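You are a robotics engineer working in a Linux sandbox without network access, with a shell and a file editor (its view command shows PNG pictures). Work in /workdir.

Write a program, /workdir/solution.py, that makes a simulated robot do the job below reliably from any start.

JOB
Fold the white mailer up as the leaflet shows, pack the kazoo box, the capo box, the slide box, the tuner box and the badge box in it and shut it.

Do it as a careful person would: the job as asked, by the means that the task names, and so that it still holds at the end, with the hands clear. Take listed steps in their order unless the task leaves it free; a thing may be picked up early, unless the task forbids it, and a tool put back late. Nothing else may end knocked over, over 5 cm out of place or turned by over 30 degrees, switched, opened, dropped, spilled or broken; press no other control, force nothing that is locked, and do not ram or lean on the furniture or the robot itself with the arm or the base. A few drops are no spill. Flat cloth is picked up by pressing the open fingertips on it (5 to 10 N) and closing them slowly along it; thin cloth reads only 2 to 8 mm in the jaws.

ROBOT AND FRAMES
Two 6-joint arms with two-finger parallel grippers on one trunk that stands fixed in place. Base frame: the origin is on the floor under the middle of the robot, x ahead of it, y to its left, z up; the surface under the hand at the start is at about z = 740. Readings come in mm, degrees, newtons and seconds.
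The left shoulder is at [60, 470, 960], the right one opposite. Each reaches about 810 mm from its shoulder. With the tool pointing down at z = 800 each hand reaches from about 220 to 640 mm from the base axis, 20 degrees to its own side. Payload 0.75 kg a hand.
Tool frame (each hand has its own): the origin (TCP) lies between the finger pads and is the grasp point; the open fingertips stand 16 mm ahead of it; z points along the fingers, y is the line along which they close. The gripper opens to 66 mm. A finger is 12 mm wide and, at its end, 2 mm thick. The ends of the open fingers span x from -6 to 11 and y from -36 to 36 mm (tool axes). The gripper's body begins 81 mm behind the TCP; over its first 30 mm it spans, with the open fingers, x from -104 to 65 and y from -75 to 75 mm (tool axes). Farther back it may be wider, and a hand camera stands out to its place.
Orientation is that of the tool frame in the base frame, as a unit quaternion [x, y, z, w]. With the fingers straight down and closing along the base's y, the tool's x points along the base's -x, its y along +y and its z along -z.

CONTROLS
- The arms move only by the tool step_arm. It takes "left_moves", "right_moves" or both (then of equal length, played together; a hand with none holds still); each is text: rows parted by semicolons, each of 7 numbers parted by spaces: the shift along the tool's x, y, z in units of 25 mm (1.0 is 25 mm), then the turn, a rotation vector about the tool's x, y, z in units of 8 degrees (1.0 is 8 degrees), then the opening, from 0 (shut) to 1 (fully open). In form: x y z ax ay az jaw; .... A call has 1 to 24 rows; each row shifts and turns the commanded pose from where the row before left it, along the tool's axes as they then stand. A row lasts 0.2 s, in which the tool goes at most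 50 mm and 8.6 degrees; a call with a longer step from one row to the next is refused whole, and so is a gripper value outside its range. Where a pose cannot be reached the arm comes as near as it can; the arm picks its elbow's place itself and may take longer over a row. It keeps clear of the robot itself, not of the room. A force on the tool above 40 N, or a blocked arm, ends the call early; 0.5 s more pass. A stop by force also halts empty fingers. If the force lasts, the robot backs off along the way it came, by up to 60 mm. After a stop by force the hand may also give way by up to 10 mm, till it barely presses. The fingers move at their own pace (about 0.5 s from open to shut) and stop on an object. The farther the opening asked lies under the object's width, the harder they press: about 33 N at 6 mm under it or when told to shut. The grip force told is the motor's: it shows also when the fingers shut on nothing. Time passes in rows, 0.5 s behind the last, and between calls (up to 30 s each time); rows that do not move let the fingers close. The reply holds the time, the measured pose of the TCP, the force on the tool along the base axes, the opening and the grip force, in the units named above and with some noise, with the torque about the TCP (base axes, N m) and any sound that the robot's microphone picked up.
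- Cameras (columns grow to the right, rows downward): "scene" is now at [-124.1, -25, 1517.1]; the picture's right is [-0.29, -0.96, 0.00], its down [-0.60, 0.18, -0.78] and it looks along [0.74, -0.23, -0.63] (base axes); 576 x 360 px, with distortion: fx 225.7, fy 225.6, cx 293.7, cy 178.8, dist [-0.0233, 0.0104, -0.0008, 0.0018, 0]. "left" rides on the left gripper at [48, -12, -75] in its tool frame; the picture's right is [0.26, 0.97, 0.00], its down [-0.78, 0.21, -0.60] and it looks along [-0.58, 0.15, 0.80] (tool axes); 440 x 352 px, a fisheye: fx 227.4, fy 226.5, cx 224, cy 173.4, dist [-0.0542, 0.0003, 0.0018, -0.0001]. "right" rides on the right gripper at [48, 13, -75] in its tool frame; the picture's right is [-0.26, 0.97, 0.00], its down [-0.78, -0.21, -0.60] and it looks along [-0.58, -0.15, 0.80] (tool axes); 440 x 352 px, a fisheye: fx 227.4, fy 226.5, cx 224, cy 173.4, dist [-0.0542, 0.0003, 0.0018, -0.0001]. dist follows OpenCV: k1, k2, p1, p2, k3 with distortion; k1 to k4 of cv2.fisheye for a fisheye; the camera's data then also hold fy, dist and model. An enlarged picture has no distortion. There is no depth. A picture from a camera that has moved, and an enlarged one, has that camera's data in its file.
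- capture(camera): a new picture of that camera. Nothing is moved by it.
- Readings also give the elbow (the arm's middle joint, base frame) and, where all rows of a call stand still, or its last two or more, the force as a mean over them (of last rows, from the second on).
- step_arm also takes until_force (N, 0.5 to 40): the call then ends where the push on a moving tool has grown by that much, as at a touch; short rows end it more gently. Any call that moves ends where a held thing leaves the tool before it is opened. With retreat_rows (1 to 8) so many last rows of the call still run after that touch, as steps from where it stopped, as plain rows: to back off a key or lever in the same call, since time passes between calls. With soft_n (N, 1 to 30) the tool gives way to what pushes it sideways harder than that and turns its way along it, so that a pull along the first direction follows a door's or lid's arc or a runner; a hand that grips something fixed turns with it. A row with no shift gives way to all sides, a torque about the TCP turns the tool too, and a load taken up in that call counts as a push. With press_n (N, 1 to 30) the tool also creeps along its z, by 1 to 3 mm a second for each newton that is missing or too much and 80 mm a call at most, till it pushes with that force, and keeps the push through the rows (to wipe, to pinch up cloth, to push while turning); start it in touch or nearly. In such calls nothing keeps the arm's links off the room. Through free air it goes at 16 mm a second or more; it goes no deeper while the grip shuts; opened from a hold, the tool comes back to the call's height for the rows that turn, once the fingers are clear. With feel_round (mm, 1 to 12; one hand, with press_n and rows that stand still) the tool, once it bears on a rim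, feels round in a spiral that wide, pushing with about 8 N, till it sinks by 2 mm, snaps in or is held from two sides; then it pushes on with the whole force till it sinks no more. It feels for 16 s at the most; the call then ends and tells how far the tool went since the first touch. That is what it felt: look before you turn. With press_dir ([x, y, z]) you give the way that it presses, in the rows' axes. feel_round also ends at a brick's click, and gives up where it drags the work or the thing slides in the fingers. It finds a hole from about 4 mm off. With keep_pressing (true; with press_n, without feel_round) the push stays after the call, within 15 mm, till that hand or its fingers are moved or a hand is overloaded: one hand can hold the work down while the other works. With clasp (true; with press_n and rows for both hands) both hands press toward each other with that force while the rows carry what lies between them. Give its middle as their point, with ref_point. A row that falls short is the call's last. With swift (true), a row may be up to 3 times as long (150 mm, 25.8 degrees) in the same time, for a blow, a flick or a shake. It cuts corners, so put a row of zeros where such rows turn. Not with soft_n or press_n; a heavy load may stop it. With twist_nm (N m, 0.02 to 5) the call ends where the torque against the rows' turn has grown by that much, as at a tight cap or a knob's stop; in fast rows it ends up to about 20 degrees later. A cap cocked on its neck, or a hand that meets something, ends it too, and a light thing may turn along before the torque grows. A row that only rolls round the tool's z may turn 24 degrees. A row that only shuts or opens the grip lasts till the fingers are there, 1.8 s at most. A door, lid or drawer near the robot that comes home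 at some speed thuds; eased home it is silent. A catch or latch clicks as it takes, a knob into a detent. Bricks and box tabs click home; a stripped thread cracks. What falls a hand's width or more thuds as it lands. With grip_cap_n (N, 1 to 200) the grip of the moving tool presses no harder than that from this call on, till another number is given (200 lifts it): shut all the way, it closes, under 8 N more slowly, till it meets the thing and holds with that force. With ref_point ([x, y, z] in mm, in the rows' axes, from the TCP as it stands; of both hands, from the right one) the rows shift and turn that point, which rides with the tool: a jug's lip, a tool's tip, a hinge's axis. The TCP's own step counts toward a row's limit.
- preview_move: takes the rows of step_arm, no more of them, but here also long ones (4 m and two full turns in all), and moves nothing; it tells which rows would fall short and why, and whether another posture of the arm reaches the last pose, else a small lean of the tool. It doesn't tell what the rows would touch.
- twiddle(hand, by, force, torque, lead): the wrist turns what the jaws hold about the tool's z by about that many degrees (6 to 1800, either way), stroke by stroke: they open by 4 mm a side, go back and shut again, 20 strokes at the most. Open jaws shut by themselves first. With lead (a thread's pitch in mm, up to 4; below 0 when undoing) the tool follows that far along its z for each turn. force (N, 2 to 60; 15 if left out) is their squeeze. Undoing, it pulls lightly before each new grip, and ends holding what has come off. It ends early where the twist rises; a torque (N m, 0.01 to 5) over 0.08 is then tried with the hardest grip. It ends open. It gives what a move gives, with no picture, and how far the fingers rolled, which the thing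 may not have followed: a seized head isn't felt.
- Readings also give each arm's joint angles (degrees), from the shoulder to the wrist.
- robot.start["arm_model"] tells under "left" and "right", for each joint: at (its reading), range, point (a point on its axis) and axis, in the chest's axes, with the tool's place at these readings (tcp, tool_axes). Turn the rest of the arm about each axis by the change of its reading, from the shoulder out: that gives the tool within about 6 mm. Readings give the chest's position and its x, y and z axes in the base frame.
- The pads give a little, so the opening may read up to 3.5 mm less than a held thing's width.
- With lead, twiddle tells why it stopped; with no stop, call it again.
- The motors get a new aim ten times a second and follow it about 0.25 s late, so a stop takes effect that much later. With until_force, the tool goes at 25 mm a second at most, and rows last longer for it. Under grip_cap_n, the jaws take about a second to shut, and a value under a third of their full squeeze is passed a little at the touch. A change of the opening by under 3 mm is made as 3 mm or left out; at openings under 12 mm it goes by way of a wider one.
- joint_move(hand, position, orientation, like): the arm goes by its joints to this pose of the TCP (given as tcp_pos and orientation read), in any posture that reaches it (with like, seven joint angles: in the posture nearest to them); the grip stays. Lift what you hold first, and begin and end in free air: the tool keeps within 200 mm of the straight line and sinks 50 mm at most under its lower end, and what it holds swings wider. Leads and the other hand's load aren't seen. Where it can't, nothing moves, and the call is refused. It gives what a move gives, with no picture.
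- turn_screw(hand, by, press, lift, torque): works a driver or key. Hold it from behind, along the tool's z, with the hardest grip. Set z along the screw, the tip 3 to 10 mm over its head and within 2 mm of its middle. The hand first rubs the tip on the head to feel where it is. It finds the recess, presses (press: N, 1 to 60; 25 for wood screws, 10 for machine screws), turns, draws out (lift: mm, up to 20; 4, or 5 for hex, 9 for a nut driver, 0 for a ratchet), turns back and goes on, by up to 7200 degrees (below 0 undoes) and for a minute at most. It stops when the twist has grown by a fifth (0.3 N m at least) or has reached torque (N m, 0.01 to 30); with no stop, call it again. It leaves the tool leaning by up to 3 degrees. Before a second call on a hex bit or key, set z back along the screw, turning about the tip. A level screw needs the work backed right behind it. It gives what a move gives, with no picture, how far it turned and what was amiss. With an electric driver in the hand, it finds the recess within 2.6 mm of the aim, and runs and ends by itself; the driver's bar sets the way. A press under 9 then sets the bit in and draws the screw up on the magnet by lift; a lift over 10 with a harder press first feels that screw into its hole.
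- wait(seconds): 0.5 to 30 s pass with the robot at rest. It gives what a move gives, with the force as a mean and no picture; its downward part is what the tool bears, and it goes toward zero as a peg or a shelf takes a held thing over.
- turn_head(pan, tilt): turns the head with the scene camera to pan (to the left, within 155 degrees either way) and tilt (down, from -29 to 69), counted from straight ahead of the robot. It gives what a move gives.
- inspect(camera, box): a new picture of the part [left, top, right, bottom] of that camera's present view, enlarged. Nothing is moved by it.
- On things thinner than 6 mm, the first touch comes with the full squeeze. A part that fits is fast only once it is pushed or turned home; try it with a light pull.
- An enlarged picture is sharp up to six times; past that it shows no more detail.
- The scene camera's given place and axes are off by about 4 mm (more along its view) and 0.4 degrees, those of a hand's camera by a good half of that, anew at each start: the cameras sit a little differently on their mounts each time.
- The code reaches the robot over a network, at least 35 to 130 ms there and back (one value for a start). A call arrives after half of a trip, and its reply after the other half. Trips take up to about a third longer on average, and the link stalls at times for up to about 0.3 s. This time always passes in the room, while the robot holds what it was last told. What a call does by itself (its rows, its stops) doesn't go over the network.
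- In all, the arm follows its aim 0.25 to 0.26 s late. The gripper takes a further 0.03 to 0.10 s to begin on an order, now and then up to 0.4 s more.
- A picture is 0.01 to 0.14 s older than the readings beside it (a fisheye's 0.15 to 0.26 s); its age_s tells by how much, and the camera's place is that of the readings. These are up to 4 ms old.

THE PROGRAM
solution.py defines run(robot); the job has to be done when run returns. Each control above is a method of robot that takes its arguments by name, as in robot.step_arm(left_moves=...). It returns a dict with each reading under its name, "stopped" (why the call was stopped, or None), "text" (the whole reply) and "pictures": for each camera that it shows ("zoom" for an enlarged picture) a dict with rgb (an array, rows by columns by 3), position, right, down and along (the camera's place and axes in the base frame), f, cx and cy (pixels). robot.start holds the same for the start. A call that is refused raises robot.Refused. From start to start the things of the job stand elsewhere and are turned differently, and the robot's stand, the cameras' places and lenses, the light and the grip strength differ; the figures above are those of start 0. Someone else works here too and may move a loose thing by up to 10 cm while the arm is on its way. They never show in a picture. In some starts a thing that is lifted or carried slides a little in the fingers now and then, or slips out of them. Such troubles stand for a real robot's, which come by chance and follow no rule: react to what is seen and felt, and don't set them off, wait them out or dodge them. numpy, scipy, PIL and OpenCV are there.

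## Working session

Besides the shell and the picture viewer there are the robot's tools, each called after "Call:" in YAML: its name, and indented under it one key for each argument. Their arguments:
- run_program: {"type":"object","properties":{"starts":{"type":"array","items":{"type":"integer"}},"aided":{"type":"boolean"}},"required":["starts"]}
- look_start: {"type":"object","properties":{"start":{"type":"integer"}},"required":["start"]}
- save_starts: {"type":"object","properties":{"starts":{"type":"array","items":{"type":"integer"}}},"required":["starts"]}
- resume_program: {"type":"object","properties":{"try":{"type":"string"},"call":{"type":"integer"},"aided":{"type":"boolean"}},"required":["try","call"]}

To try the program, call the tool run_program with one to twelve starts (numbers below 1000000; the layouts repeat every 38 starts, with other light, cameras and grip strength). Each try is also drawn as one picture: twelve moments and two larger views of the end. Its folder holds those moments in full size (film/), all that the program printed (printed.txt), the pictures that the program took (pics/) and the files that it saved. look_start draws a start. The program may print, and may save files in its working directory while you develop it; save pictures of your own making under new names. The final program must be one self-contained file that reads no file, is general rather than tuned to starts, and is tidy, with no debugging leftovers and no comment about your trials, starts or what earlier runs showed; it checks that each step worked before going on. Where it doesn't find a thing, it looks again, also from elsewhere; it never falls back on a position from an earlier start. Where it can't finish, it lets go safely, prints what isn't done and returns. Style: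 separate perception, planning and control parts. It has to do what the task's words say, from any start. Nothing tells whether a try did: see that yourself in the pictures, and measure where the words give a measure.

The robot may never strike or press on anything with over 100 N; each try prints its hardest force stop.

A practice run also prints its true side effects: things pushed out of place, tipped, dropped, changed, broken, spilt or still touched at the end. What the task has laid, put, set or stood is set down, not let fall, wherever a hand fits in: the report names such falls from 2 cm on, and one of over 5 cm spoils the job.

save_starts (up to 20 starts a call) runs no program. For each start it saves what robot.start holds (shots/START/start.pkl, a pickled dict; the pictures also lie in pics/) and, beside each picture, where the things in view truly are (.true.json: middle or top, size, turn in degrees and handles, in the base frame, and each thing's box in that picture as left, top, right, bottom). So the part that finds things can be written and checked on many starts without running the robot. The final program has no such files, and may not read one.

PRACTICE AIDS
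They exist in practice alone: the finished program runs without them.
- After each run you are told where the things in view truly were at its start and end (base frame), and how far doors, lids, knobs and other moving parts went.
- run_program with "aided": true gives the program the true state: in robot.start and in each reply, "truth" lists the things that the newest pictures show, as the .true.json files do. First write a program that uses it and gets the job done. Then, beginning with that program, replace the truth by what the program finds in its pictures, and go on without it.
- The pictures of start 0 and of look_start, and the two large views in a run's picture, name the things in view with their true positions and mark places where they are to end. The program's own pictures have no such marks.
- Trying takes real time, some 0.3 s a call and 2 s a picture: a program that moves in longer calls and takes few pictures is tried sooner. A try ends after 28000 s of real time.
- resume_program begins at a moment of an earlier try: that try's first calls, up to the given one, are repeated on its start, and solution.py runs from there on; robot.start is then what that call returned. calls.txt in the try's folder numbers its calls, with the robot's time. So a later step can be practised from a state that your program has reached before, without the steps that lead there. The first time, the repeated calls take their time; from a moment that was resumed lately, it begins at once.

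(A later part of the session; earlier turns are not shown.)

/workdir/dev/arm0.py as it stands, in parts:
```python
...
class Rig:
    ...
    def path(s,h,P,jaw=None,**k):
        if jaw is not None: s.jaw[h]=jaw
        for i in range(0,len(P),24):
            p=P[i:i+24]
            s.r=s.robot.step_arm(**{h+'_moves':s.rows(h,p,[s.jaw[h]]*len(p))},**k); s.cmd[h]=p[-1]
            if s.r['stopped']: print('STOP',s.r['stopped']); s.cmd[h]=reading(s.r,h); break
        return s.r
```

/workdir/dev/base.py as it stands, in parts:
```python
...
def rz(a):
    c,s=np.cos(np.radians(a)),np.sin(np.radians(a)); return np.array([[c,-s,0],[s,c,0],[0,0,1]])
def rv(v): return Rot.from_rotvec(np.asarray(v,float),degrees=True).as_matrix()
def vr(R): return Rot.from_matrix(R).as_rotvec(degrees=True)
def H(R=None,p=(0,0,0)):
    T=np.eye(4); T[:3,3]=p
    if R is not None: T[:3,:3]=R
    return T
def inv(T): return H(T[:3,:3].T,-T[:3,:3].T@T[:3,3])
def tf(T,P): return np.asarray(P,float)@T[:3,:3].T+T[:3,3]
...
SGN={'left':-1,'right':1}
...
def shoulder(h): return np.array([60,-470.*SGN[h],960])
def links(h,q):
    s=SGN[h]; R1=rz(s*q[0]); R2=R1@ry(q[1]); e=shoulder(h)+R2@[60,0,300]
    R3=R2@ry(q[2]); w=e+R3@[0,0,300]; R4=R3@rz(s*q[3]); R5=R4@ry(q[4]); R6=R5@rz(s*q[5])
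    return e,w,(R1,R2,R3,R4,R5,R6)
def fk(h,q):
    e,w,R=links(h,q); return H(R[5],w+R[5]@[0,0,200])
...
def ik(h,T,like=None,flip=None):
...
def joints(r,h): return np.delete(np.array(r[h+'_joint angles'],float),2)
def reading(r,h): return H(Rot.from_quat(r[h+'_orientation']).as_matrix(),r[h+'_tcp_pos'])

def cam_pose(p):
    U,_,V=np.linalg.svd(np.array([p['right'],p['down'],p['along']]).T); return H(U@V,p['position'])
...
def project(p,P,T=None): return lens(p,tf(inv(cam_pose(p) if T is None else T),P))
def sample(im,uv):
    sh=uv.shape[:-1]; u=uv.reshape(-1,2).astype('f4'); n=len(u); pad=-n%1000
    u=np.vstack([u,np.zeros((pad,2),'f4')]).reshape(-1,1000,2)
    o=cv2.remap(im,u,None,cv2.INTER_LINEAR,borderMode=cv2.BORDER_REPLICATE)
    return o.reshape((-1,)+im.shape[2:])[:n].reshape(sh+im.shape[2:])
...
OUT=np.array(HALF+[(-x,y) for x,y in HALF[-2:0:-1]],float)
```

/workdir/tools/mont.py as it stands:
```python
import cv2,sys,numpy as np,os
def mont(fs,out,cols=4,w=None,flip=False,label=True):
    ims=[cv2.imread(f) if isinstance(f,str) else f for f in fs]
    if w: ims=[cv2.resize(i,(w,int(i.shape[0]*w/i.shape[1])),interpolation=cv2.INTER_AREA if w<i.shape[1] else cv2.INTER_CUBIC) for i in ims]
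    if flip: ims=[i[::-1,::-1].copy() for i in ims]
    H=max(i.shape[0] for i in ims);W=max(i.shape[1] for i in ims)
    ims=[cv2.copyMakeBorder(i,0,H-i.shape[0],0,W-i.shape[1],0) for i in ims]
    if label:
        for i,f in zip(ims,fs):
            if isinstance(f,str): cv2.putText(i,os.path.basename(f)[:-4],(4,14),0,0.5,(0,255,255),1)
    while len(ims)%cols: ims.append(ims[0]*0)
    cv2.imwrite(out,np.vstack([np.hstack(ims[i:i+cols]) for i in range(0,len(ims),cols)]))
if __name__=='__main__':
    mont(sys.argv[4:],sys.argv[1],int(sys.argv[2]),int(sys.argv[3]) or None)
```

Call:
run_program:
  starts: [22,24]
  aided: true

```text
start 22: the program ran to its end; ended at 153 s after 123 calls; force stops 0; side effects: fanbox front is still touched; picture: runs/007_start22/film.png
truly, at the start (base frame, mm): white mailer middle [406.0, -166.0, 741.0], turned 179.0 degrees; kazoo box middle [381.0, 344.0, 760.0], turned 26.0 degrees; white mailer inside top [406.0, -168.0, 743.0], turned 179.0 degrees; capo box middle [409.0, 277.0, 759.0], turned 19.0 degrees; slide box middle [437.0, 209.0, 761.0], turned 28.0 degrees; tuner box middle [426.0, 121.0, 760.0], turned 20.0 degrees; badge box middle [508.0, 155.0, 758.0], turned 27.0 degrees; order board middle [427.0, 235.0, 744.0], turned 23.0 degrees; white mailer right front ear middle [275.0, -47.0, 741.0], turned to -0.0 degrees (shut 90.0, open 0.0); white mailer front wall middle [408.0, -48.0, 741.0], turned to -0.0 degrees (shut 90.0, open 0.0); white mailer right side middle [273.0, -164.0, 741.0], turned to 0.0 degrees (shut 90.0, open 0.0); white mailer wall top middle [408.0, -18.0, 741.0], turned to -0.0 degrees (shut 90.0, open 0.0); white mailer inner wall middle [408.0, 12.0, 741.0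], turned to -0.0 degrees (shut 90.0, open 0.0); orange cloth middle [707.0, 294.0, 757.0], its own corners [[682.0, 391.0, 741.0], [716.0, 318.0, 741.0], [794.0, 206.0, 741.0], [621.0, 285.0, 741.0]], 29% lying open; white mailer right back ear middle [272.0, -282.0, 741.0], turned to 0.0 degrees (shut 90.0, open 0.0); white mailer left front ear middle [541.0, -50.0, 741.0], turned to -0.0 degrees (shut 90.0, open 0.0)
truly, at the end (base frame, mm): white mailer middle [415.0, -171.0, 742.0], turned 178.0 degrees; kazoo box middle [381.0, 344.0, 760.0], turned 26.0 degrees; white mailer inside top [415.0, -173.0, 743.0], turned 178.0 degrees; capo box middle [409.0, 277.0, 759.0], turned 19.0 degrees; slide box middle [437.0, 209.0, 761.0], turned 28.0 degrees; tuner box middle [426.0, 121.0, 760.0], turned 20.0 degrees; badge box middle [508.0, 155.0, 758.0], turned 27.0 degrees; white mailer front wall middle [419.0, -53.0, 741.0], turned to 0.0 degrees (shut 90.0, open 0.0); white mailer wall top middle [421.0, -23.0, 742.0], turned to 0.7 degrees (shut 90.0, open 0.0); white mailer inner wall middle [422.0, 6.0, 742.0], turned to -0.0 degrees (shut 90.0, open 0.0); white mailer left front ear middle [552.0, -59.0, 742.0], turned to 0.5 degrees (shut 90.0, open 0.0); white mailer right front ear middle [287.0, -48.0, 742.0], turned to 0.2 degrees (shut 90.0, open 0.0); white mailer left side middle [548.0, -176.0, 742.0], turned to 0.1 degrees (shut 90.0, open 0.0); white mailer right side middle [282.0, -166.0, 742.0], turned to 0.0 degrees (shut 90.0, open 0.0); white mailer back wall middle [410.0, -289.0, 742.0], turned to -0.0 degrees (shut 90.0, open 0.0); white mailer left back ear middle [543.0, -294.0, 742.0], turned to -0.0 degrees (shut 90.0, open 0.0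)
truly, parts that move: white mailer right front ear turns from 90 (shut) to 0 (open) degrees: -0 at the start, -0 to 0.2 on the way, 0.2 at the end; white mailer front wall turns from 90 (shut) to 0 (open) degrees: -0 at the start, -0.1 to 0.1 on the way, 0 at the end; white mailer right side turns from 90 (shut) to 0 (open) degrees: 0 at the start, 0 to 0 on the way, 0 at the end; white mailer wall top turns from 90 (shut) to 0 (open) degrees: -0 at the start, -0 to 0.7 on the way, 0.7 at the end; white mailer inner wall turns from 90 (shut) to 0 (open) degrees: -0 at the start, -0 to -0 on the way, -0 at the end; white mailer right back ear turns from 90 (shut) to 0 (open) degrees: 0 at the start, 0 to 0 on the way, -0 at the end; white mailer left front ear turns from 90 (shut) to 0 (open) degrees: -0 at the start, -0 to 0.5 on the way, 0.5 at the end; white mailer back wall turns from 90 (shut) to 0 (open) degrees: -0 at the start, -0.1 to -0 on the way, -0 at the end

start 24: the program ran to its end; ended at 170 s after 123 calls; force stops 0; side effects: none; picture: runs/007_start24/film.png
truly, at the start (base frame, mm): white mailer middle [394.0, -132.0, 741.0], turned -165.0 degrees; kazoo box middle [549.0, 202.0, 760.0], turned -100.0 degrees; white mailer inside top [395.0, -134.0, 743.0], turned -165.0 degrees; capo box middle [478.0, 219.0, 759.0], turned -107.0 degrees; slide box middle [407.0, 236.0, 761.0], turned -98.0 degrees; tuner box middle [342.0, 297.0, 760.0], turned -106.0 degrees; badge box middle [322.0, 211.0, 758.0], turned -99.0 degrees; white mailer front wall middle [364.0, -18.0, 741.0], turned to -0.0 degrees (shut 90.0, open 0.0); order board middle [434.0, 230.0, 744.0], turned -103.0 degrees; white mailer wall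 top middle [357.0, 11.0, 741.0], turned to -0.0 degrees (shut 90.0, open 0.0); white mailer inner wall middle [349.0, 39.0, 741.0], turned to -0.0 degrees (shut 90.0, open 0.0); white mailer right front ear middle [236.0, -52.0, 741.0], turned to -0.0 degrees (shut 90.0, open 0.0); white mailer right side middle [265.0, -166.0, 741.0], turned to 0.0 degrees (shut 90.0, open 0.0); white mailer left front ear middle [493.0, 15.0, 741.0], turned to -0.0 degrees (shut 90.0, open 0.0); white mailer left side middle [523.0, -99.0, 741.0], turned to 0.0 degrees (shut 90.0, open 0.0); white mailer back wall middle [424.0, -247.0, 741.0], turned to -0.0 degrees (shut 90.0, open 0.0)
truly, at the end (base frame, mm): white mailer middle [394.0, -132.0, 741.0], turned -165.0 degrees; kazoo box middle [549.0, 202.0, 760.0], turned -100.0 degrees; white mailer inside top [395.0, -134.0, 743.0], turned -165.0 degrees; capo box middle [478.0, 219.0, 759.0], turned -107.0 degrees; slide box middle [407.0, 236.0, 761.0], turned -98.0 degrees; tuner box middle [342.0, 297.0, 760.0], turned -106.0 degrees; badge box middle [322.0, 211.0, 758.0], turned -99.0 degrees; white mailer right lid wing middle [335.0, -390.0, 741.0], turned to 0.0 degrees (shut 90.0, open 0.0); white mailer lid middle [453.0, -356.0, 741.0], turned to 0.0 degrees (shut 90.0, open 0.0); white mailer right back ear middle [295.0, -280.0, 741.0], turned to 0.0 degrees (shut 90.0, open 0.0); white mailer back wall middle [424.0, -247.0, 741.0], turned to -0.0 degrees (shut 90.0, open 0.0); white mailer lid flap middle [480.0, -461.0, 741.0], turned to 0.0 degrees (shut 90.0, open 0.0); order board middle [434.0, 230.0, 744.0], turned -103.0 degrees; white mailer left lid wing middle [572.0, -328.0, 741.0], turned to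 0.0 degrees (shut 90.0, open 0.0); white mailer right side middle [265.0, -166.0, 741.0], turned to 0.0 degrees (shut 90.0, open 0.0); white mailer left back ear middle [553.0, -212.0, 741.0], turned to 0.0 degrees (shut 90.0, open 0.0)
truly, parts that move: white mailer front wall turns from 90 (shut) to 0 (open) degrees: -0 at the start, -0 to -0 on the way, -0 at the end; white mailer wall top turns from 90 (shut) to 0 (open) degrees: -0 at the start, -0 to -0 on the way, -0 at the end; white mailer inner wall turns from 90 (shut) to 0 (open) degrees: -0 at the start, -0 to -0 on the way, -0 at the end; white mailer right front ear turns from 90 (shut) to 0 (open) degrees: -0 at the start, -0 to -0 on the way, -0 at the end; white mailer right side turns from 90 (shut) to 0 (open) degrees: 0 at the start, 0 to 0 on the way, 0 at the end; white mailer left front ear turns from 90 (shut) to 0 (open) degrees: -0 at the start, -0 to -0 on the way, -0 at the end; white mailer left side turns from 90 (shut) to 0 (open) degrees: 0 at the start, 0 to 0 on the way, 0 at the end; white mailer back wall turns from 90 (shut) to 0 (open) degrees: -0 at the start, -0 to -0 on the way, -0 at the end
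```

```bash
cd /workdir; cat runs/007_start22/printed.txt; python3 - <<'E'
import sys,pickle; sys.path.insert(0,'dev')
from base import *
for s in (22,24):
  m,log=pickle.load(open(f'runs/007_start{s}/cal.pkl','rb'))
  for i,(h,T,r,p) in enumerate(log):
    D=reading(r,h)@inv(T); e=reading(r,h)[:3,3]-T[:3,3]
    if np.linalg.norm(e)>20 or np.linalg.norm(vr(D[:3,:3]))>4 or joints(r,h)[4]<0: print(s,i,h,np.round(T[:3,3]),np.round(e),np.round(vr(D[:3,:3])),joints(r,h),np.round(ik(h,T)))
E
```

```text
22 28 right [313. -28. 870.] [ 40. -27. -25.] [ 5. 17. 14.] [ 63.4  28.9  96.6 -35.7  41.  175.2] [  77.   36.   87.  -53.   65. -157.]
22 29 right [338. -65. 931.] [ 64. -22. -28.] [ 6. 17. 14.] [ 55.5  34.4  71.3 -20.   74.7 -15. ] [ 69.  35.  70. -35.  87.  13.]
22 30 right [ 281. -200.  928.] [ 97. -30. -38.] [ 6. 18. 15.] [23.  29.4 89.4 28.7 87.3 49.1] [ 39.   2. 117.  24.  61.  74.]
22 31 right [ 398. -171.  943.] [ 86.  -1. -56.] [ 6. 17. 14.] [ 28.4  54.4  39.2  18.1 104.9  54. ] [38. 22. 82.  8. 78. 74.]
22 32 right [298.  47. 924.] [ 85. -91. -15.] [ 6. 11. 19.] [ 42.2  67.1  13.9  34.1 118.2  89.2] [ 57.  51.  38.  25.  93. 112.]
22 33 right [ 422. -174.  843.] [-5. 93. 37.] [-8.  3. 10.] [ 36.4  70.6  14.2  35.5 119.   80.1] [25. 45. 72. 35. 87. 56.]
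22 34 right [ 401. -117.  842.] [13. 39. 35.] [  0.  43. -34.] [ 37.8  70.8  13.1  32.  119.5  76.7] [49. 34. 83. -7. 62. 47.]
22 35 right [359. -99. 866.] [55. 20. 11.] [  2.  27. -89.] [ 37.8  70.8  13.1  31.9 119.5  76. ] [ 59.  39.  71. -20.  84.   6.]
22 37 left [394.   0. 961.] [ -1.   1. -23.] [2. 1. 0.] [ 47.9  38.5  58.4  20.9  72.  -36.7] [ 48.  36.  58.  22.  72. -37.]
22 40 left [366. -31. 924.] [-60.  53.  13.] [  -7.  -15. -112.] [ 59.2  61.5  14.7   6.6 125.1  20.3] [ 48.  45.  53.  35.  76. 114.]
22 41 left [312.  73. 948.] [ 91. -35.  13.] [ -8.  -2. -88.] [  42.3   18.3   99.8   61.4   30.3 -176. ] [ 75.  24.  90. -48.  75.   7.]
22 42 left [497.   5. 880.] [-139. -113.   49.] [ -6. -16. -91.] [ 56.6  61.5  17.6  20.3  82.9 -98.5] [ 47.  54.  39.  -0.  70. -15.]
22 43 left [385. -80. 944.] [-103.   76.   -4.] [ -4.  -9. -87.] [  51.6   20.3   99.5   59.7   44.2 -175.4] [ 68.  41.  59. -36.  53. -15.]
22 44 left [328.  78. 947.] [ 57. -36.   7.] [-19. -39. -94.] [  46.5   59.8   14.6   19.1  117.4 -101.3] [ 38.  24.  91.  49.  72. -30.]
22 45 left [361.  30. 856.] [-14. -63.  15.] [-18. -37. -94.] [  50.7   41.2   69.6   34.4   58.1 -156.7] [ 50.  32.  86.  21.  48. -49.]
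22 46 left [404.  -9. 854.] [-100.  -59.   48.] [-18. -40. -94.] [  55.1   43.3   60.6   35.8   67.  -113.6] [ 47.  40.  74.  29.  47. -19.]
22 47 left [346. -15. 835.] [-42. -37.  27.] [ -8.   1. -83.] [  52.2   37.2   88.5   68.9   43.2 -175.3] [ 71.  37.  92. -63.  38.  22.]
22 48 left [332.  40. 823.] [ 24. -76.  40.] [ -9.  -1. -83.] [  46.8   40.    82.3   62.9   47.1 -107.7] [ 70.  31. 106. -69.  34.  95.]
22 49 left [380.  16. 921.] [-25. -66. -13.] [ -38.  -62. -117.] [ 55.   63.9  14.6  16.7  99.2 -13.7] [39. 44. 62. 48. 81. 93.]
22 50 left [ 285. -123.  839.] [ 22.  77. -72.] [ -38.  -67. -115.] [ 54.4  54.5  64.9  35.7  58.3 -73.9] [59. 52. 58. 42. 53. 70.]
22 51 left [337.  38. 951.] [ 59. -56. -67.] [ -39.  -60. -117.] [  49.3   34.3   81.7   32.8   36.  -157.9] [ 50.  45.  45.  21. 103.  -8.]
22 52 left [387. -46. 930.] [-88.  26. -42.] [ -38.  -62. -117.] [  47.8   38.4   80.4   57.7   64.7 -149. ] [54. 39. 59. 14. 59. 24.]
22 53 left [291. -44. 950.] [ 24.  33. -83.] [ -42.   -9. -107.] [  45.    38.4   88.8   69.7   58.2 -175.5] [ 74.  45.  44. -22.  90.   3.]
22 54 left [438.  31. 827.] [-125. -121.   34.] [ -46.  -76. -115.] [  52.8   70.4   19.4   43.6   91.3 -104.9] [36. 44. 80. 59. 50. -3.]
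22 55 left [358. -16. 920.] [ -32.    4. -115.] [ -52.  -53. -118.] [  45.6   43.9   91.7   78.4   49.1 -175.1] [57. 54. 30.  5. 98. 28.]
22 56 left [ 316. -118.  910.] [  -6.  121. -111.] [ -39.  -64. -106.] [  44.7   44.6   91.5   72.9   54.7 -175.6] [63. 49. 46. 11. 63. 25.]
22 57 left [292. -61. 905.] [  19.   64. -106.] [-47. -17. -81.] [  44.7   44.8   90.9   72.2   55.1 -175.6] [ 67.  43.  53.  -2.  74. -15.]
22 58 left [333. -55. 895.] [-11.  23. -83.] [-47. -16. -80.] [  47.1   45.3   88.7   80.6   49.7 -119. ] [66. 49. 45. -9. 79. 44.]
22 59 left [381.  60. 834.] [  27. -163.  -59.] [-52. -13. -70.] [  49.3   70.1   35.4   41.1   57.4 -128.4] [ 53.  49.  57.  -2.  84. -34.]
24 11 right [ 367. -133.  883.] [-1. -2.  1.] [-3.  5.  5.] [ 56.7  14.2 113.6 -40.1  33.7 175.7] [  59.   15.  115.  -54.   35. -164.]
24 12 right [ 395. -219.  954.] [11.  4.  6.] [-2.  5.  6.] [33.1 14.8 90.1  7.6 73.7 -9.7] [34.  9. 99.  6. 64. -3.]
24 13 right [ 388. -102.  955.] [0. 1. 2.] [-2.  5.  6.] [ 51.   32.   63.3  -6.3  89.  106.4] [ 52.  29.  69.  -9.  83. 115.]
24 14 right [ 438. -256.  836.] [6. 4. 4.] [-2.  5.  6.] [ 10.7  30.1 104.5  55.8  60.2   1. ] [ 10.  27. 113.  66.  52.  -8.]
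24 15 right [ 277. -128.  895.] [  1. -11.  15.] [-2.  5.  6.] [ 55.3  30.8  78.6   2.7  98.  -18.7] [ 56.  30.  81.   3.  91. -12.]
24 16 right [ 275. -255.  823.] [  7. -13.  13.] [-3.  6.  6.] [ 40.1   8.5 126.8   4.5  48.9   2.8] [ 44.   8. 132.   2.  38.  14.]
24 17 right [ 325. -169.  935.] [ 5. -5.  9.] [-2.  5.  6.] [ 58.6  21.8  87.2 -22.5  89.2  -5.5] [ 60.  22.  89. -24.  87.   4.]
24 18 right [ 455. -211.  905.] [2. 9. 1.] [-2.  5.  6.] [ 35.1  28.3  79.3  -2.7  72.9 -31.7] [ 35.  24.  87.  -4.  64. -25.]
24 19 right [384. -90. 892.] [-3. -3.  3.] [-2.  5.  6.] [46.3 44.1 55.1  8.3 96.4 40.9] [47. 40. 62.  8. 87. 47.]
24 20 right [407. -83. 817.] [-16.  -1. -14.] [-3.  6.  7.] [41.5 37.6 87.7 27.3 49.3 44. ] [42. 34. 92. 27. 40. 47.]
24 21 right [ 409. -130.  912.] [-3.  6.  5.] [-2.  5.  6.] [ 37.9  45.3  51.2  18.1 103.4  45.6] [37. 39. 63. 18. 92. 48.]
24 22 right [ 405. -182.  826.] [2. 5. 8.] [-2.  5.  7.] [37.8 49.2 60.6  5.5 98.6 53.4] [37. 45. 70.  6. 89. 59.]
24 23 right [ 314. -153.  892.] [ 1. -8.  2.] [-3.  6.  6.] [ 43.6  15.1 104.   15.7  61.8 -11.2] [ 46.  12. 110.  14.  51.  -5.]
24 24 right [ 427. -159.  888.] [-2.  5.  3.] [-2.  5.  6.] [31.9 30.6 81.5 23.7 71.  34.7] [32. 26. 90. 24. 60. 37.]
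24 25 right [ 300. -172.  874.] [ 4. -8.  5.] [-3.  6.  6.] [ 43.9   7.5 119.   16.8  43.8  21. ] [ 48.   5. 124.  12.  33.  32.]
24 26 right [392. -53. 831.] [-15.  -4.   2.] [-2.  5.  6.] [ 47.6  34.8  85.1  17.1  50.  104.8] [ 48.  34.  87.  14.  42. 111.]
24 27 right [301.   6. 870.] [ 11. -26. -13.] [ 0. 17. 15.] [ 70.5  31.4  89.5 -34.8  50.6 175.3] [  79.   41.   77.  -50.   70. -160.]
24 28 right [326. -31. 931.] [ 36. -16. -16.] [ 1. 16. 15.] [ 62.7  39.   61.8 -22.2  84.5 -12.6] [ 71.  41.  59. -34.  92.  13.]
24 29 right [ 269. -166.  928.] [ 74. -25. -17.] [ 1. 18. 16.] [31.2 26.1 89.4 27.4 88.1 58. ] [ 45.   4. 114.  24.  60.  80.]
24 30 right [ 386. -137.  943.] [ 61.  -0. -43.] [ 1. 17. 15.] [ 34.7  52.1  40.9  16.  106.   59.6] [42. 25. 78.  8. 79. 78.]
24 31 right [ 410. -140.  843.] [37.  8. 26.] [-4.  1. 17.] [ 31.3  67.2  22.6  29.9 118.   63.2] [29. 46. 70. 36. 86. 59.]
24 32 right [389. -83. 842.] [ 18.  -5. -15.] [-6.  4. 17.] [50.6 43.8 67.8 -7.8 73.  30.9] [52. 37. 77. -7. 65. 50.]
24 33 right [347. -65. 866.] [ 18. -13.  -3.] [-5.  3. 17.] [ 61.4  43.9  64.4 -23.5  86.6  -9.5] [ 62.  45.  61. -19.  89.   8.]
24 34 right [ 314. -141.  869.] [ 40. -18.   1.] [-6.  4. 17.] [ 40.1  25.6  92.9  14.9  68.9 -20.2] [ 45.  17. 108.  20.  51.  -5.]
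24 35 right [349. -57. 947.] [ 18. -10.   2.] [-5.  3. 17.] [52.7 33.  62.9  0.  85.6  5.9] [55. 28. 72.  0. 76. 25.]
```

View /workdir/runs/007_start22/film.png

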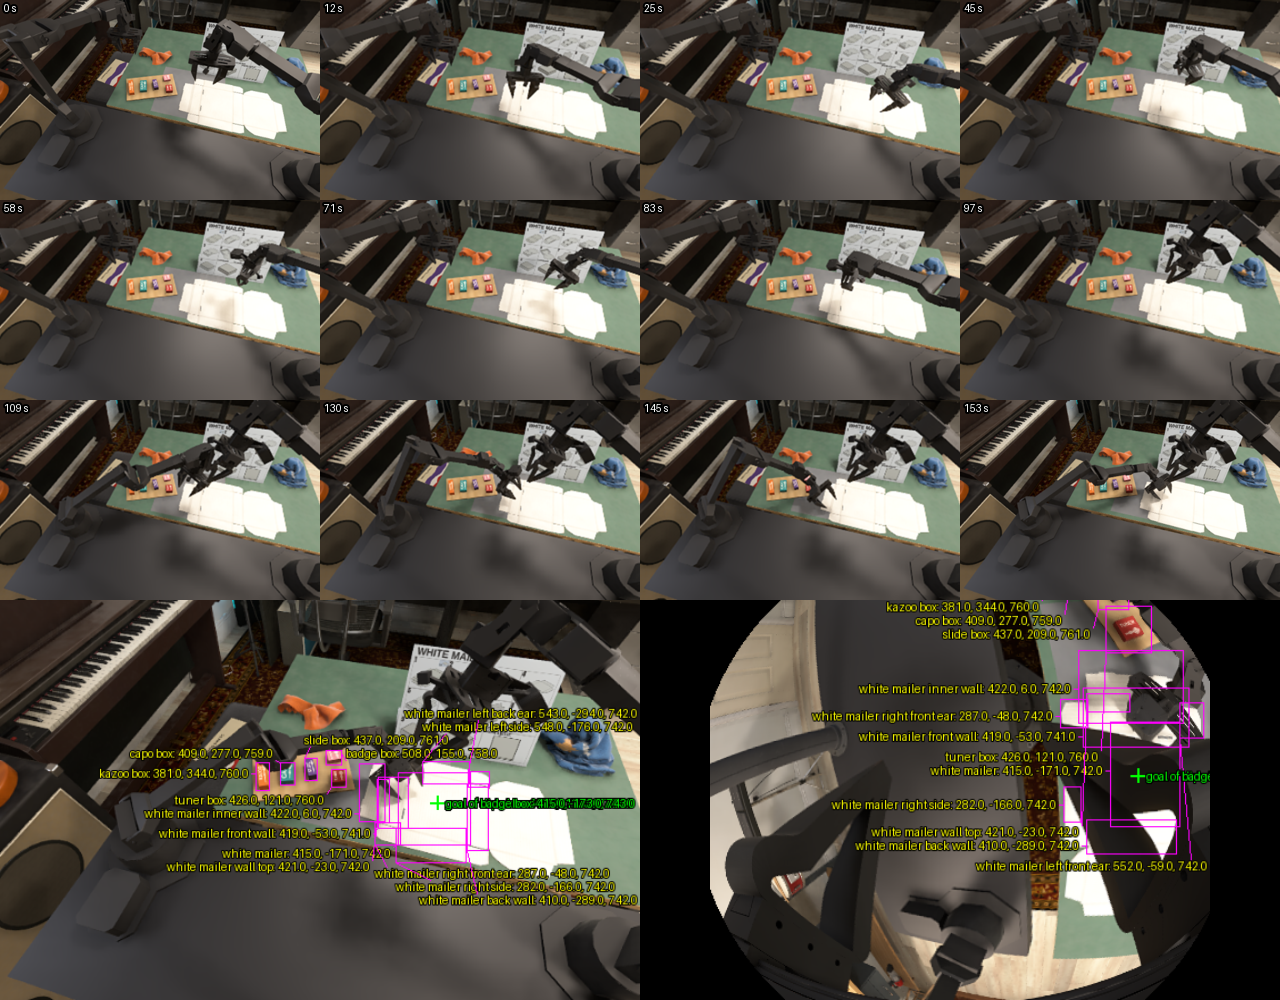

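```bash
cd /workdir; cat > dev/fit0.py <<'E'
from base import *
def outline_pts(step=6):
    P=[];N=[]
    for a,b in zip(OUT,np.roll(OUT,-1,0)):
        L=np.linalg.norm(b-a)
        if L<14: continue
        t=(b-a)/L
        for s in np.arange(4,L-3.9,step): P.append(a+t*s); N.append([t[1],-t[0]])
    return np.c_[P,np.full(len(P),3.)],np.c_[N,np.zeros(len(N))]
OP,ON=outline_pts()
def fit_flat(p,T,M,ranges=(30,20,12,8,5,3,3,3),dbg=None):
    """T camera pose guess, M mailer pose; returns camera pose"""
    im=p['rgb'].astype('f4'); g=im.min(2); mx=im.max(2)
    white=np.percentile(g,97)
    P0=tf(M,OP); N=ON@M[:3,:3].T; Tn=np.cross(N,[0,0,1])
    for R in ranges:
        P=P0
        uv=project(p,P,T); ut=project(p,P+Tn,T)-uv; un=project(p,P+N,T)-uv
        n=np.c_[ut[:,1],-ut[:,0]]; n/=np.linalg.norm(n,axis=1)[:,None]; n*=np.sign((n*un).sum(1))[:,None]
        s=np.arange(-R-3,R+3.01,.5); S=uv[:,None]+n[:,None]*s[None,:,None]
        v=sample(g,S); vm=sample(mx,S)
        sc=(v[:,:-12]+v[:,2:-10]+v[:,4:-8]-v[:,8:-4]-v[:,10:-2]-v[:,12:])/3
        gr=v[:,5:-7]-v[:,7:-5]
        ok=(v[:,1:-11]>.6*white)&(vm[:,11:-1]>55)
        score=np.where(ok,np.minimum(sc,2.5*gr),0)*(1-.3*np.abs(s[6:-6])/R)
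        k=score.argmax(1); i=np.arange(len(k))
        hi=v[i,k+1]; lo=v[i,k+11]; d=s[k+6]+((np.clip((v[i[:,None],k[:,None]+np.arange(2,11)]-lo[:,None])/(hi-lo+1e-6)[:,None],0,1)).sum(1)-4.5)*.5
        Xc=tf(inv(T),P)
        good=(score[i,k]>40)&(uv[:,0]>4)&(uv[:,0]<im.shape[1]-5)&(uv[:,1]>4)&(uv[:,1]<im.shape[0]-5)&(Xc[:,2]>.55*np.linalg.norm(Xc,axis=1))
        if good.sum()<20: return None
        tgt=(uv+n*d[:,None])[good]; n=n[good]; Pg=P[good]
        for it in range(4):
            f=lambda x:((project(p,Pg,T@H(rv(x[3:6]),x[:3]))-tgt)*n).sum(1)+x[6]
            e=f(np.zeros(7)); J=np.stack([(f(x*.01)-e)/.01 for x in np.eye(7)],1)
            if it==0: b=0
            e=e+b
            w=1/(1+(e/(R*.15))**2)
            A=J.T@(J*w[:,None])+np.diag([.02,.02,.02,.05,.05,.05,1 if R<6 else 1e4])*(R/3)**2
            x=-np.linalg.solve(A,J.T@(e*w)); T=T@H(rv(x[3:6]),x[:3]); b+=x[6]
    cov=np.linalg.inv(A)*.3**2
    if dbg is not None:
        o=cv2.resize(p['rgb'][...,::-1],None,fx=2,fy=2,interpolation=cv2.INTER_CUBIC).copy()
        for q in project(p,Pg,T): cv2.circle(o,(int(q[0]*2+1),int(q[1]*2+1)),1,(0,0,255),-1)
        dbg.append(o)
    return T,int((np.abs(e)<.7).sum()),int(good.sum()),float(np.median(np.abs(e))),b,np.sqrt(np.diag(cov))
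E
cat > tools/cal1.py <<'E'
import sys,pickle; sys.path.insert(0,'dev'); sys.path.insert(0,'tools')
from fit0 import *
from mont import mont
np.set_printoptions(suppress=True,linewidth=200)
s=int(sys.argv[1])
m,log=pickle.load(open(f'runs/007_start{s}/cal.pkl','rb'))
M=H(rz(m['yaw']),[*m['centre'][:2],740]); dbg=[]; out=[]
for i,(h,T,r,p) in enumerate(log):
    C=cam_pose(p); f=fit_flat(p,C,M,dbg=dbg)
    if f is None: print(i,'none'); continue
    Rd=reading(r,h); Tt=f[0]@inv(C)@Rd
    if i%2==0: print(i,h[0],np.round(joints(r,h)),'dp',np.round(Tt[:3,3]-Rd[:3,3],1),'dR',np.round(vr(Tt[:3,:3]@Rd[:3,:3].T),1),'tool',np.round(vr(Rd[:3,:3].T@Tt[:3,:3]),1),f[1:3],round(f[3],2),round(f[4],2),np.round(f[5][:3].max(),1))
    out.append((h,r,Tt,f))
pickle.dump(out,open(f'view/cal{s}.pkl','wb'))
mont(dbg[::7][:9],'view/a.png',3,600)
E
python3 tools/cal1.py 24
```

```text
0 r [ 60.  25.  77. -13.  80.  13.] dp [ 2.4 -0.1 -1.4] dR [-2.4 -2.3 -0.9] tool [3.3 0.6 0.7] (128, 130) 0.1 0.38 0.9
2 r [ 56.  43.  49.  20. 104.  66.] dp [ 2.2 -0.8 -3.2] dR [-3.6 -1.5 -0.2] tool [ 2.9 -1.9  1.9] (117, 119) 0.07 0.63 0.7
4 r [ 56.  23. 100.  -3.  59.  -7.] dp [ 2.3 -1.7 -1.2] dR [-2.7 -1.4  0.4] tool [ 2.4  1.8 -0.4] (84, 86) 0.12 0.79 1.1
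6 r [ 67.  35.  86. -36.  63.  23.] dp [ 3.6 -2.5  3.6] dR [-1.  -2.2  0.6] tool [ 2.3 -0.5 -0.6] (92, 92) 0.07 0.47 1.3
8 r [55. 38. 66.  4. 69. 79.] dp [ 1.3  0.6 -3.2] dR [-2.6 -1.3  0.1] tool [ 1.8 -2.3 -0.2] (167, 169) 0.09 0.51 0.3
10 r [46. 24. 90.  6. 76. 87.] dp [ 3.7 -0.9 -2.1] dR [-3.2 -1.1  0.4] tool [ 1.6 -3.   0.2] (116, 125) 0.13 0.89 0.5
12 r [ 33.  15.  90.   8.  74. -10.] dp [-0.3  1.4 -2.1] dR [-3.6 -0.  -0.3] tool [2.8 2.3 0.4] (115, 120) 0.13 0.29 0.9
14 r [ 11.  30. 104.  56.  60.   1.] dp [-6.8  6.  -3.7] dR [-1.3  1.7  2.6] tool [ 2.7  2.  -0.4] (80, 81) 0.1 0.71 0.7
16 r [ 40.   8. 127.   4.  49.   3.] dp [ 2.2 -2.3 -0.2] dR [-2.7  0.2  1.2] tool [ 2.2  1.8 -0.9] (153, 153) 0.11 0.46 0.3
18 r [ 35.  28.  79.  -3.  73. -32.] dp [-2.5 -0.6 -0.9] dR [-3.6 -1.1 -0.4] tool [2.4 2.9 0.4] (94, 94) 0.09 0.28 0.8
20 r [42. 38. 88. 27. 49. 44.] dp [-3.8  1.  -4.5] dR [-2.4  0.2  1.6] tool [ 2.6 -0.2 -1.1] (63, 64) 0.06 0.49 1.5
22 r [38. 49. 61.  6. 99. 53.] dp [ 1.4 -0.9 -0.2] dR [-3.8 -1.1  0.5] tool [ 3.2 -1.9  1.4] (108, 110) 0.15 0.9 0.4
24 r [32. 31. 82. 24. 71. 35.] dp [-1.9  0.3 -3.8] dR [-2.9  0.3  1. ] tool [ 3.1 -0.1 -0.2] (133, 135) 0.11 0.72 0.4
26 r [ 48.  35.  85.  17.  50. 105.] dp [ 0.1  1.2 -4.7] dR [-2.6 -0.4  1. ] tool [ 0.9 -2.4 -0.9] (123, 127) 0.18 0.69 0.2
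28 r [ 63.  39.  62. -22.  84. -13.] dp [ 0.8 -1.1  0.5] dR [-1.9 -3.1 -0.8] tool [3.2 1.5 0.9] (105, 105) 0.12 0.65 1.0
30 r [ 35.  52.  41.  16. 106.  60.] dp [ 0.4  1.2 -2. ] dR [-3.8 -0.6 -0.2] tool [ 2.9 -1.9  1.8] (141, 141) 0.15 0.83 0.4
32 r [51. 44. 68. -8. 73. 31.] dp [ 5.5  6.8 -5.9] dR [-3.4 -1.4 -1.1] tool [3.7 0.2 1.1] (71, 75) 0.15 -0.72 1.4
34 r [ 40.  26.  93.  15.  69. -20.] dp [-0. -5. -2.] dR [-2.9 -0.1  1.2] tool [ 1.9  2.5 -0.4] (71, 73) 0.09 0.97 1.2
36 l [62. 42. 49.  1. 81.  2.] dp [-2.8  6.5 -2.3] dR [0.  2.2 1. ] tool [ 1.7  1.1 -1.3] (160, 160) 0.11 0.8 0.5
38 l [ 46.  30.  72.  23.  68. -41.] dp [-4.7  3.6 -1.1] dR [-0.7  2.2  1. ] tool [ 1.8 -0.6 -1.7] (198, 202) 0.15 0.46 0.3
40 l [ 63.  38.  60.  -4. 102.  -3.] dp [-4.   6.7 -2.5] dR [0.1 2.  1.3] tool [ 2.1  1.  -0.5] (136, 141) 0.1 0.4 0.4
42 l [ 76.  20.  99. -49.  73.  10.] dp [ 0.4 11.5 -6.8] dR [0.3 1.1 2.5] tool [ 1.5  2.  -1.3] (190, 190) 0.1 0.27 0.5
44 l [ 68.  35.  73. -39.  49. -10.] dp [  5.8   9.3 -10. ] dR [-0.1  1.9  1.9] tool [ 1.6  1.  -1.9] (129, 130) 0.1 0.46 1.0
46 l [ 35.  20.  99.  49.  72. -35.] dp [-2.   0.2  3.9] dR [-1.3  2.   1.2] tool [ 2.1 -0.7 -1.4] (211, 212) 0.1 0.37 0.4
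48 l [ 46.  34.  86.  32.  43. -24.] dp [-2.8  1.5  0.4] dR [-0.5  2.1  1.5] tool [ 1.2  0.2 -2.3] (158, 160) 0.11 0.3 0.3
50 l [ 70.  34. 101. -69.  36.  28.] dp [ 5.8 11.2 -5.5] dR [0.1 0.6 3. ] tool [ 0.2  2.1 -2.2] (203, 205) 0.11 0.36 0.3
52 l [37. 37. 73. 48. 79. 88.] dp [1.4 3.1 2.7] dR [-1.   2.3  0.8] tool [-0.8  2.2 -1.3] (84, 85) 0.13 0.47 1.2
54 l [ 48.  37.  62.  20.  97. -11.] dp [-4.8  3.9  1.7] dR [-0.4  2.4  1. ] tool [ 2.5  0.5 -0.8] (192, 219) 0.15 0.49 0.4
56 l [ 74.  35.  62. -23.  82.   6.] dp [-0.9  9.2 -5. ] dR [0.4 1.9 1.6] tool [ 1.6  1.5 -1.1] (185, 190) 0.1 0.61 0.4
58 l [ 34.  42.  88.  61.  50. -10.] dp [ 0.1 -0.4  4.7] dR [-1.3  1.7  1.5] tool [ 1.6  0.2 -2. ] (129, 129) 0.09 0.38 0.3
```

View /workdir/view/a.png

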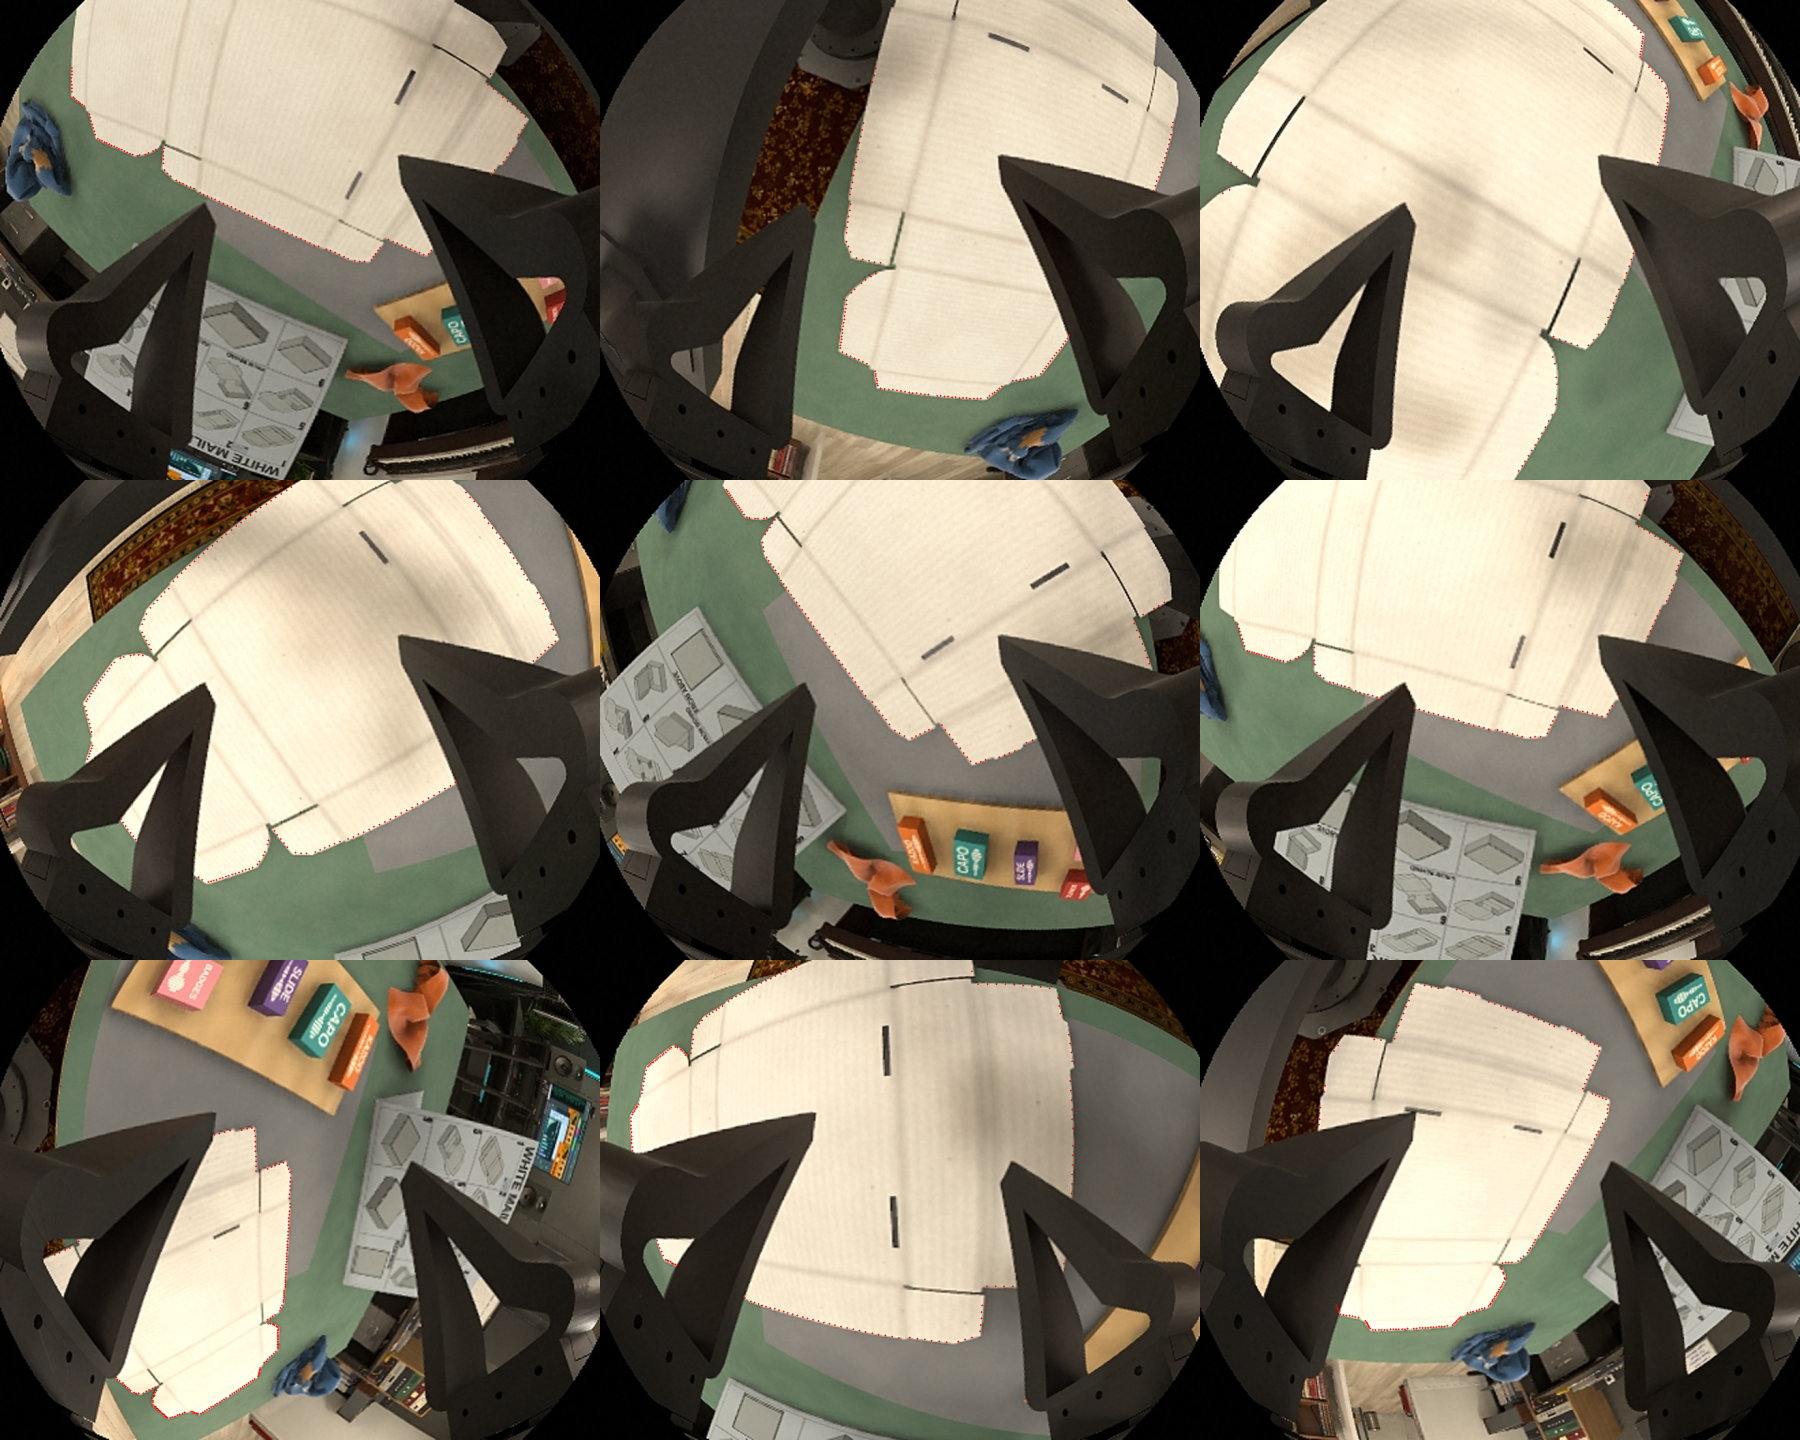

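```bash
cd /workdir; sed -i 's/,b,np.sqrt(np.diag(cov))$/,b,np.sqrt(np.diag(cov)),(Pg,tgt,n,e)/' dev/fit0.py; python3 tools/cal1.py 24 >/dev/null;  python3 tools/cal1.py 22 > /dev/null
cat > tools/cal2.py <<'E'
import sys,pickle; sys.path.insert(0,'dev')
from base import *
from scipy.optimize import least_squares
np.set_printoptions(suppress=True,linewidth=200,precision=2)
def grav(h,q):
    e,w,R=links(h,q); s=SGN[h]; sh=shoulder(h)
    ax=np.array([[0,0,s],R[0][:,1],R[0][:,1],s*R[2][:,2],R[3][:,1],s*R[5][:,2]]); pt=np.array([sh,sh,e,w,w,w])
    ms=[(0.8,(sh+2*e)/3,2),(0.7,(e+w)/2+(w-e)*.1,3),(0.2,w+R[4]@[0,0,50],5),(0.6,w+R[5]@[-8,0,115],6)]
    t=np.zeros(6)
    for m,c,k in ms:
        for j in range(k): t[j]+=np.cross((c-pt[j])/1000,[0,0,-9.81*m])@ax[j]
    return t
for s in (24,22):
  m,log=pickle.load(open(f'runs/007_start{s}/cal.pkl','rb'))
  out=pickle.load(open(f'view/cal{s}.pkl','rb'))
  pics={r['t']:p for h,T,r,p in log}
  for h in ('right','left'):
    D=[]
    for hh,r,Tt,f in out:
        if hh==h and f[1]>60 and f[1]>.93*f[2] and not(s==22 and h=='left' and len(D)>13):
            Rd=reading(r,h); p=pics[r['t']]; q=joints(r,h); X=inv(Rd)@cam_pose(p); D.append((q,Rd,X,p,f,grav(h,q),Tt))
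    X0=D[0][2]
    for name,act in (('tool+world',list(range(6,18))),('offs',list(range(0,18))),('offs+comp',list(range(0,24))),('offs+comp+lash',list(range(0,30)))):
        def true(x,q,Rd,g):
            dq=x[:6]+x[18:24]*g+x[24:30]*np.tanh(g/.03)
            return H(rv(x[9:12]),x[6:9]+[400,0,740])@H(None,[-400,0,-740])@fk(h,q+dq)@inv(fk(h,q))@Rd@H(rv(x[15:18]),x[12:15])
        sig=np.r_[[3]*6,[5]*3,[1]*3,[3]*3,[2]*3,[3]*6,[2]*6]
        def res(y,per=False):
            x=np.zeros(30); x[act]=y[:-1]; E=[]
            for q,Rd,X,p,f,g,Tt in D:
                Pg,tgt,n,e=f[6]; k=np.abs(e)<.6
                E.append((((project(p,Pg[k],true(x,q,Rd,g)@X)-tgt[k])*n[k]).sum(1)+y[-1])*(1 if per else .5))
            return E if per else np.r_[np.concatenate(E),x/sig]
        o=least_squares(res,np.zeros(len(act)+1),loss='soft_l1'); x=np.zeros(30); x[act]=o.x[:-1]
        E=res(o.x,True)
        dd=np.array([np.r_[Tt[:3,3]-true(x,q,Rd,g)[:3,3],vr(Tt[:3,:3]@true(x,q,Rd,g)[:3,:3].T)] for q,Rd,X,p,f,g,Tt in D])
        print(s,h,len(D),name,'rms px',round(float(np.sqrt(np.mean(np.concatenate(E)**2))),2),'mad',np.median(np.abs(dd),0))
        if len(act)>20: print('   q',x[:6],'w',x[6:12],'t',x[12:18],'c',x[18:24],'l',x[24:],'b',o.x[-1].round(2))
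E
python3 tools/cal2.py
```

```text
24 right 34 tool+world rms px 4.14 mad [3.69 4.83 3.   0.52 1.18 0.8 ]
24 right 34 offs rms px 1.12 mad [0.7  0.7  0.63 0.09 0.19 0.11]
24 right 34 offs+comp rms px 1.01 mad [0.71 0.91 0.74 0.17 0.2  0.12]
   q [ 0.77  2.94 -1.16 -2.76  1.09  1.87] w [ 2.64  2.22 15.27  0.4  -0.47  0.41] t [ 1.32  1.71  3.87 -0.05  0.12  0.14] c [-0.   -0.12  0.04  0.39  0.38 -2.27] l [0. 0. 0. 0. 0. 0.] b 0.73
24 right 34 offs+comp+lash rms px 1.0 mad [0.65 0.9  0.7  0.16 0.2  0.12]
   q [ 0.77  2.13 -0.8  -2.76  1.08  2.02] w [ 2.62  2.19 15.32  0.42 -0.48  0.41] t [ 1.32  1.79  3.73 -0.03  0.12 -0.01] c [-0.   -0.12  0.03  0.23  0.16  0.29] l [-0.    0.84 -0.35  0.04  0.04 -0.11] b 0.72
24 left 22 tool+world rms px 2.65 mad [2.04 1.82 4.96 0.41 0.28 0.25]
24 left 22 offs rms px 0.28 mad [0.66 0.4  0.62 0.12 0.13 0.06]
24 left 22 offs+comp rms px 0.27 mad [0.73 0.51 0.62 0.1  0.12 0.06]
   q [-0.83  0.76  0.2   1.87  1.03 -0.2 ] w [ 0.61  0.13 10.15 -0.7  -0.64 -0.15] t [-0.85 -1.91  4.01  0.04 -0.04 -0.55] c [ 0.    0.01 -0.01  0.25  0.22  0.53] l [0. 0. 0. 0. 0. 0.] b 0.44
24 left 22 offs+comp+lash rms px 0.27 mad [0.67 0.49 0.64 0.1  0.11 0.06]
   q [-0.83  0.51  0.14  1.87  1.03 -0.18] w [ 0.66  0.03  9.87 -0.69 -0.62 -0.14] t [-0.78 -1.88  3.88  0.03 -0.05 -0.53] c [ 0.    0.01 -0.    0.3   0.11  0.53] l [ 0.    0.22  0.06 -0.02  0.02 -0.01] b 0.44
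22 right 33 tool+world rms px 1.99 mad [2.18 1.56 1.94 0.29 0.6  0.36]
22 right 33 offs rms px 0.36 mad [0.67 0.6  0.45 0.15 0.18 0.08]
22 right 33 offs+comp rms px 0.36 mad [0.68 0.63 0.44 0.14 0.17 0.09]
   q [-0.6  -0.06  0.03  1.46 -0.13 -1.1 ] w [ 0.04  0.58  1.76  0.13  0.43 -0.2 ] t [-0.51  1.01 -1.96  0.14 -0.18 -0.04] c [-0.   -0.01  0.04  0.01  0.03  0.36] l [0. 0. 0. 0. 0. 0.] b 0.68
22 right 33 offs+comp+lash rms px 0.36 mad [0.7  0.63 0.46 0.15 0.17 0.09]
   q [-0.6  -0.05  0.04  1.46 -0.12 -1.05] w [ 0.05  0.61  1.72  0.13  0.44 -0.2 ] t [-0.51  1.02 -1.96  0.14 -0.18 -0.08] c [-0.   -0.01  0.03 -0.07  0.09  0.18] l [ 0.   -0.02  0.02  0.02 -0.01  0.01] b 0.69
22 left 14 tool+world rms px 1.21 mad [1.52 1.03 1.08 0.18 0.5  0.16]
22 left 14 offs rms px 0.68 mad [0.69 1.29 0.81 0.14 0.07 0.11]
22 left 14 offs+comp rms px 0.63 mad [0.8  1.23 0.91 0.18 0.08 0.07]
   q [-0.3  -1.27  2.86  1.16 -0.26  3.54] w [ 2.42 -1.17 -4.17 -0.22  0.13 -0.47] t [ 0.98  0.71  3.33 -0.39  0.1  -1.12] c [-0.   -0.02 -0.44  0.54  0.61  3.3 ] l [0. 0. 0. 0. 0. 0.] b 0.42
22 left 14 offs+comp+lash rms px 0.62 mad [0.74 1.22 1.07 0.18 0.08 0.08]
   q [-0.29 -0.7   2.06  1.17 -0.25  3.7 ] w [ 2.62 -1.43 -2.81 -0.3  -0.01 -0.45] t [ 0.98  0.74  2.94 -0.37  0.11 -0.95] c [ 0.   -0.03 -0.46  0.29  0.81 -0.28] l [-0.   -0.31  0.81  0.07 -0.05  0.23] b 0.45
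```

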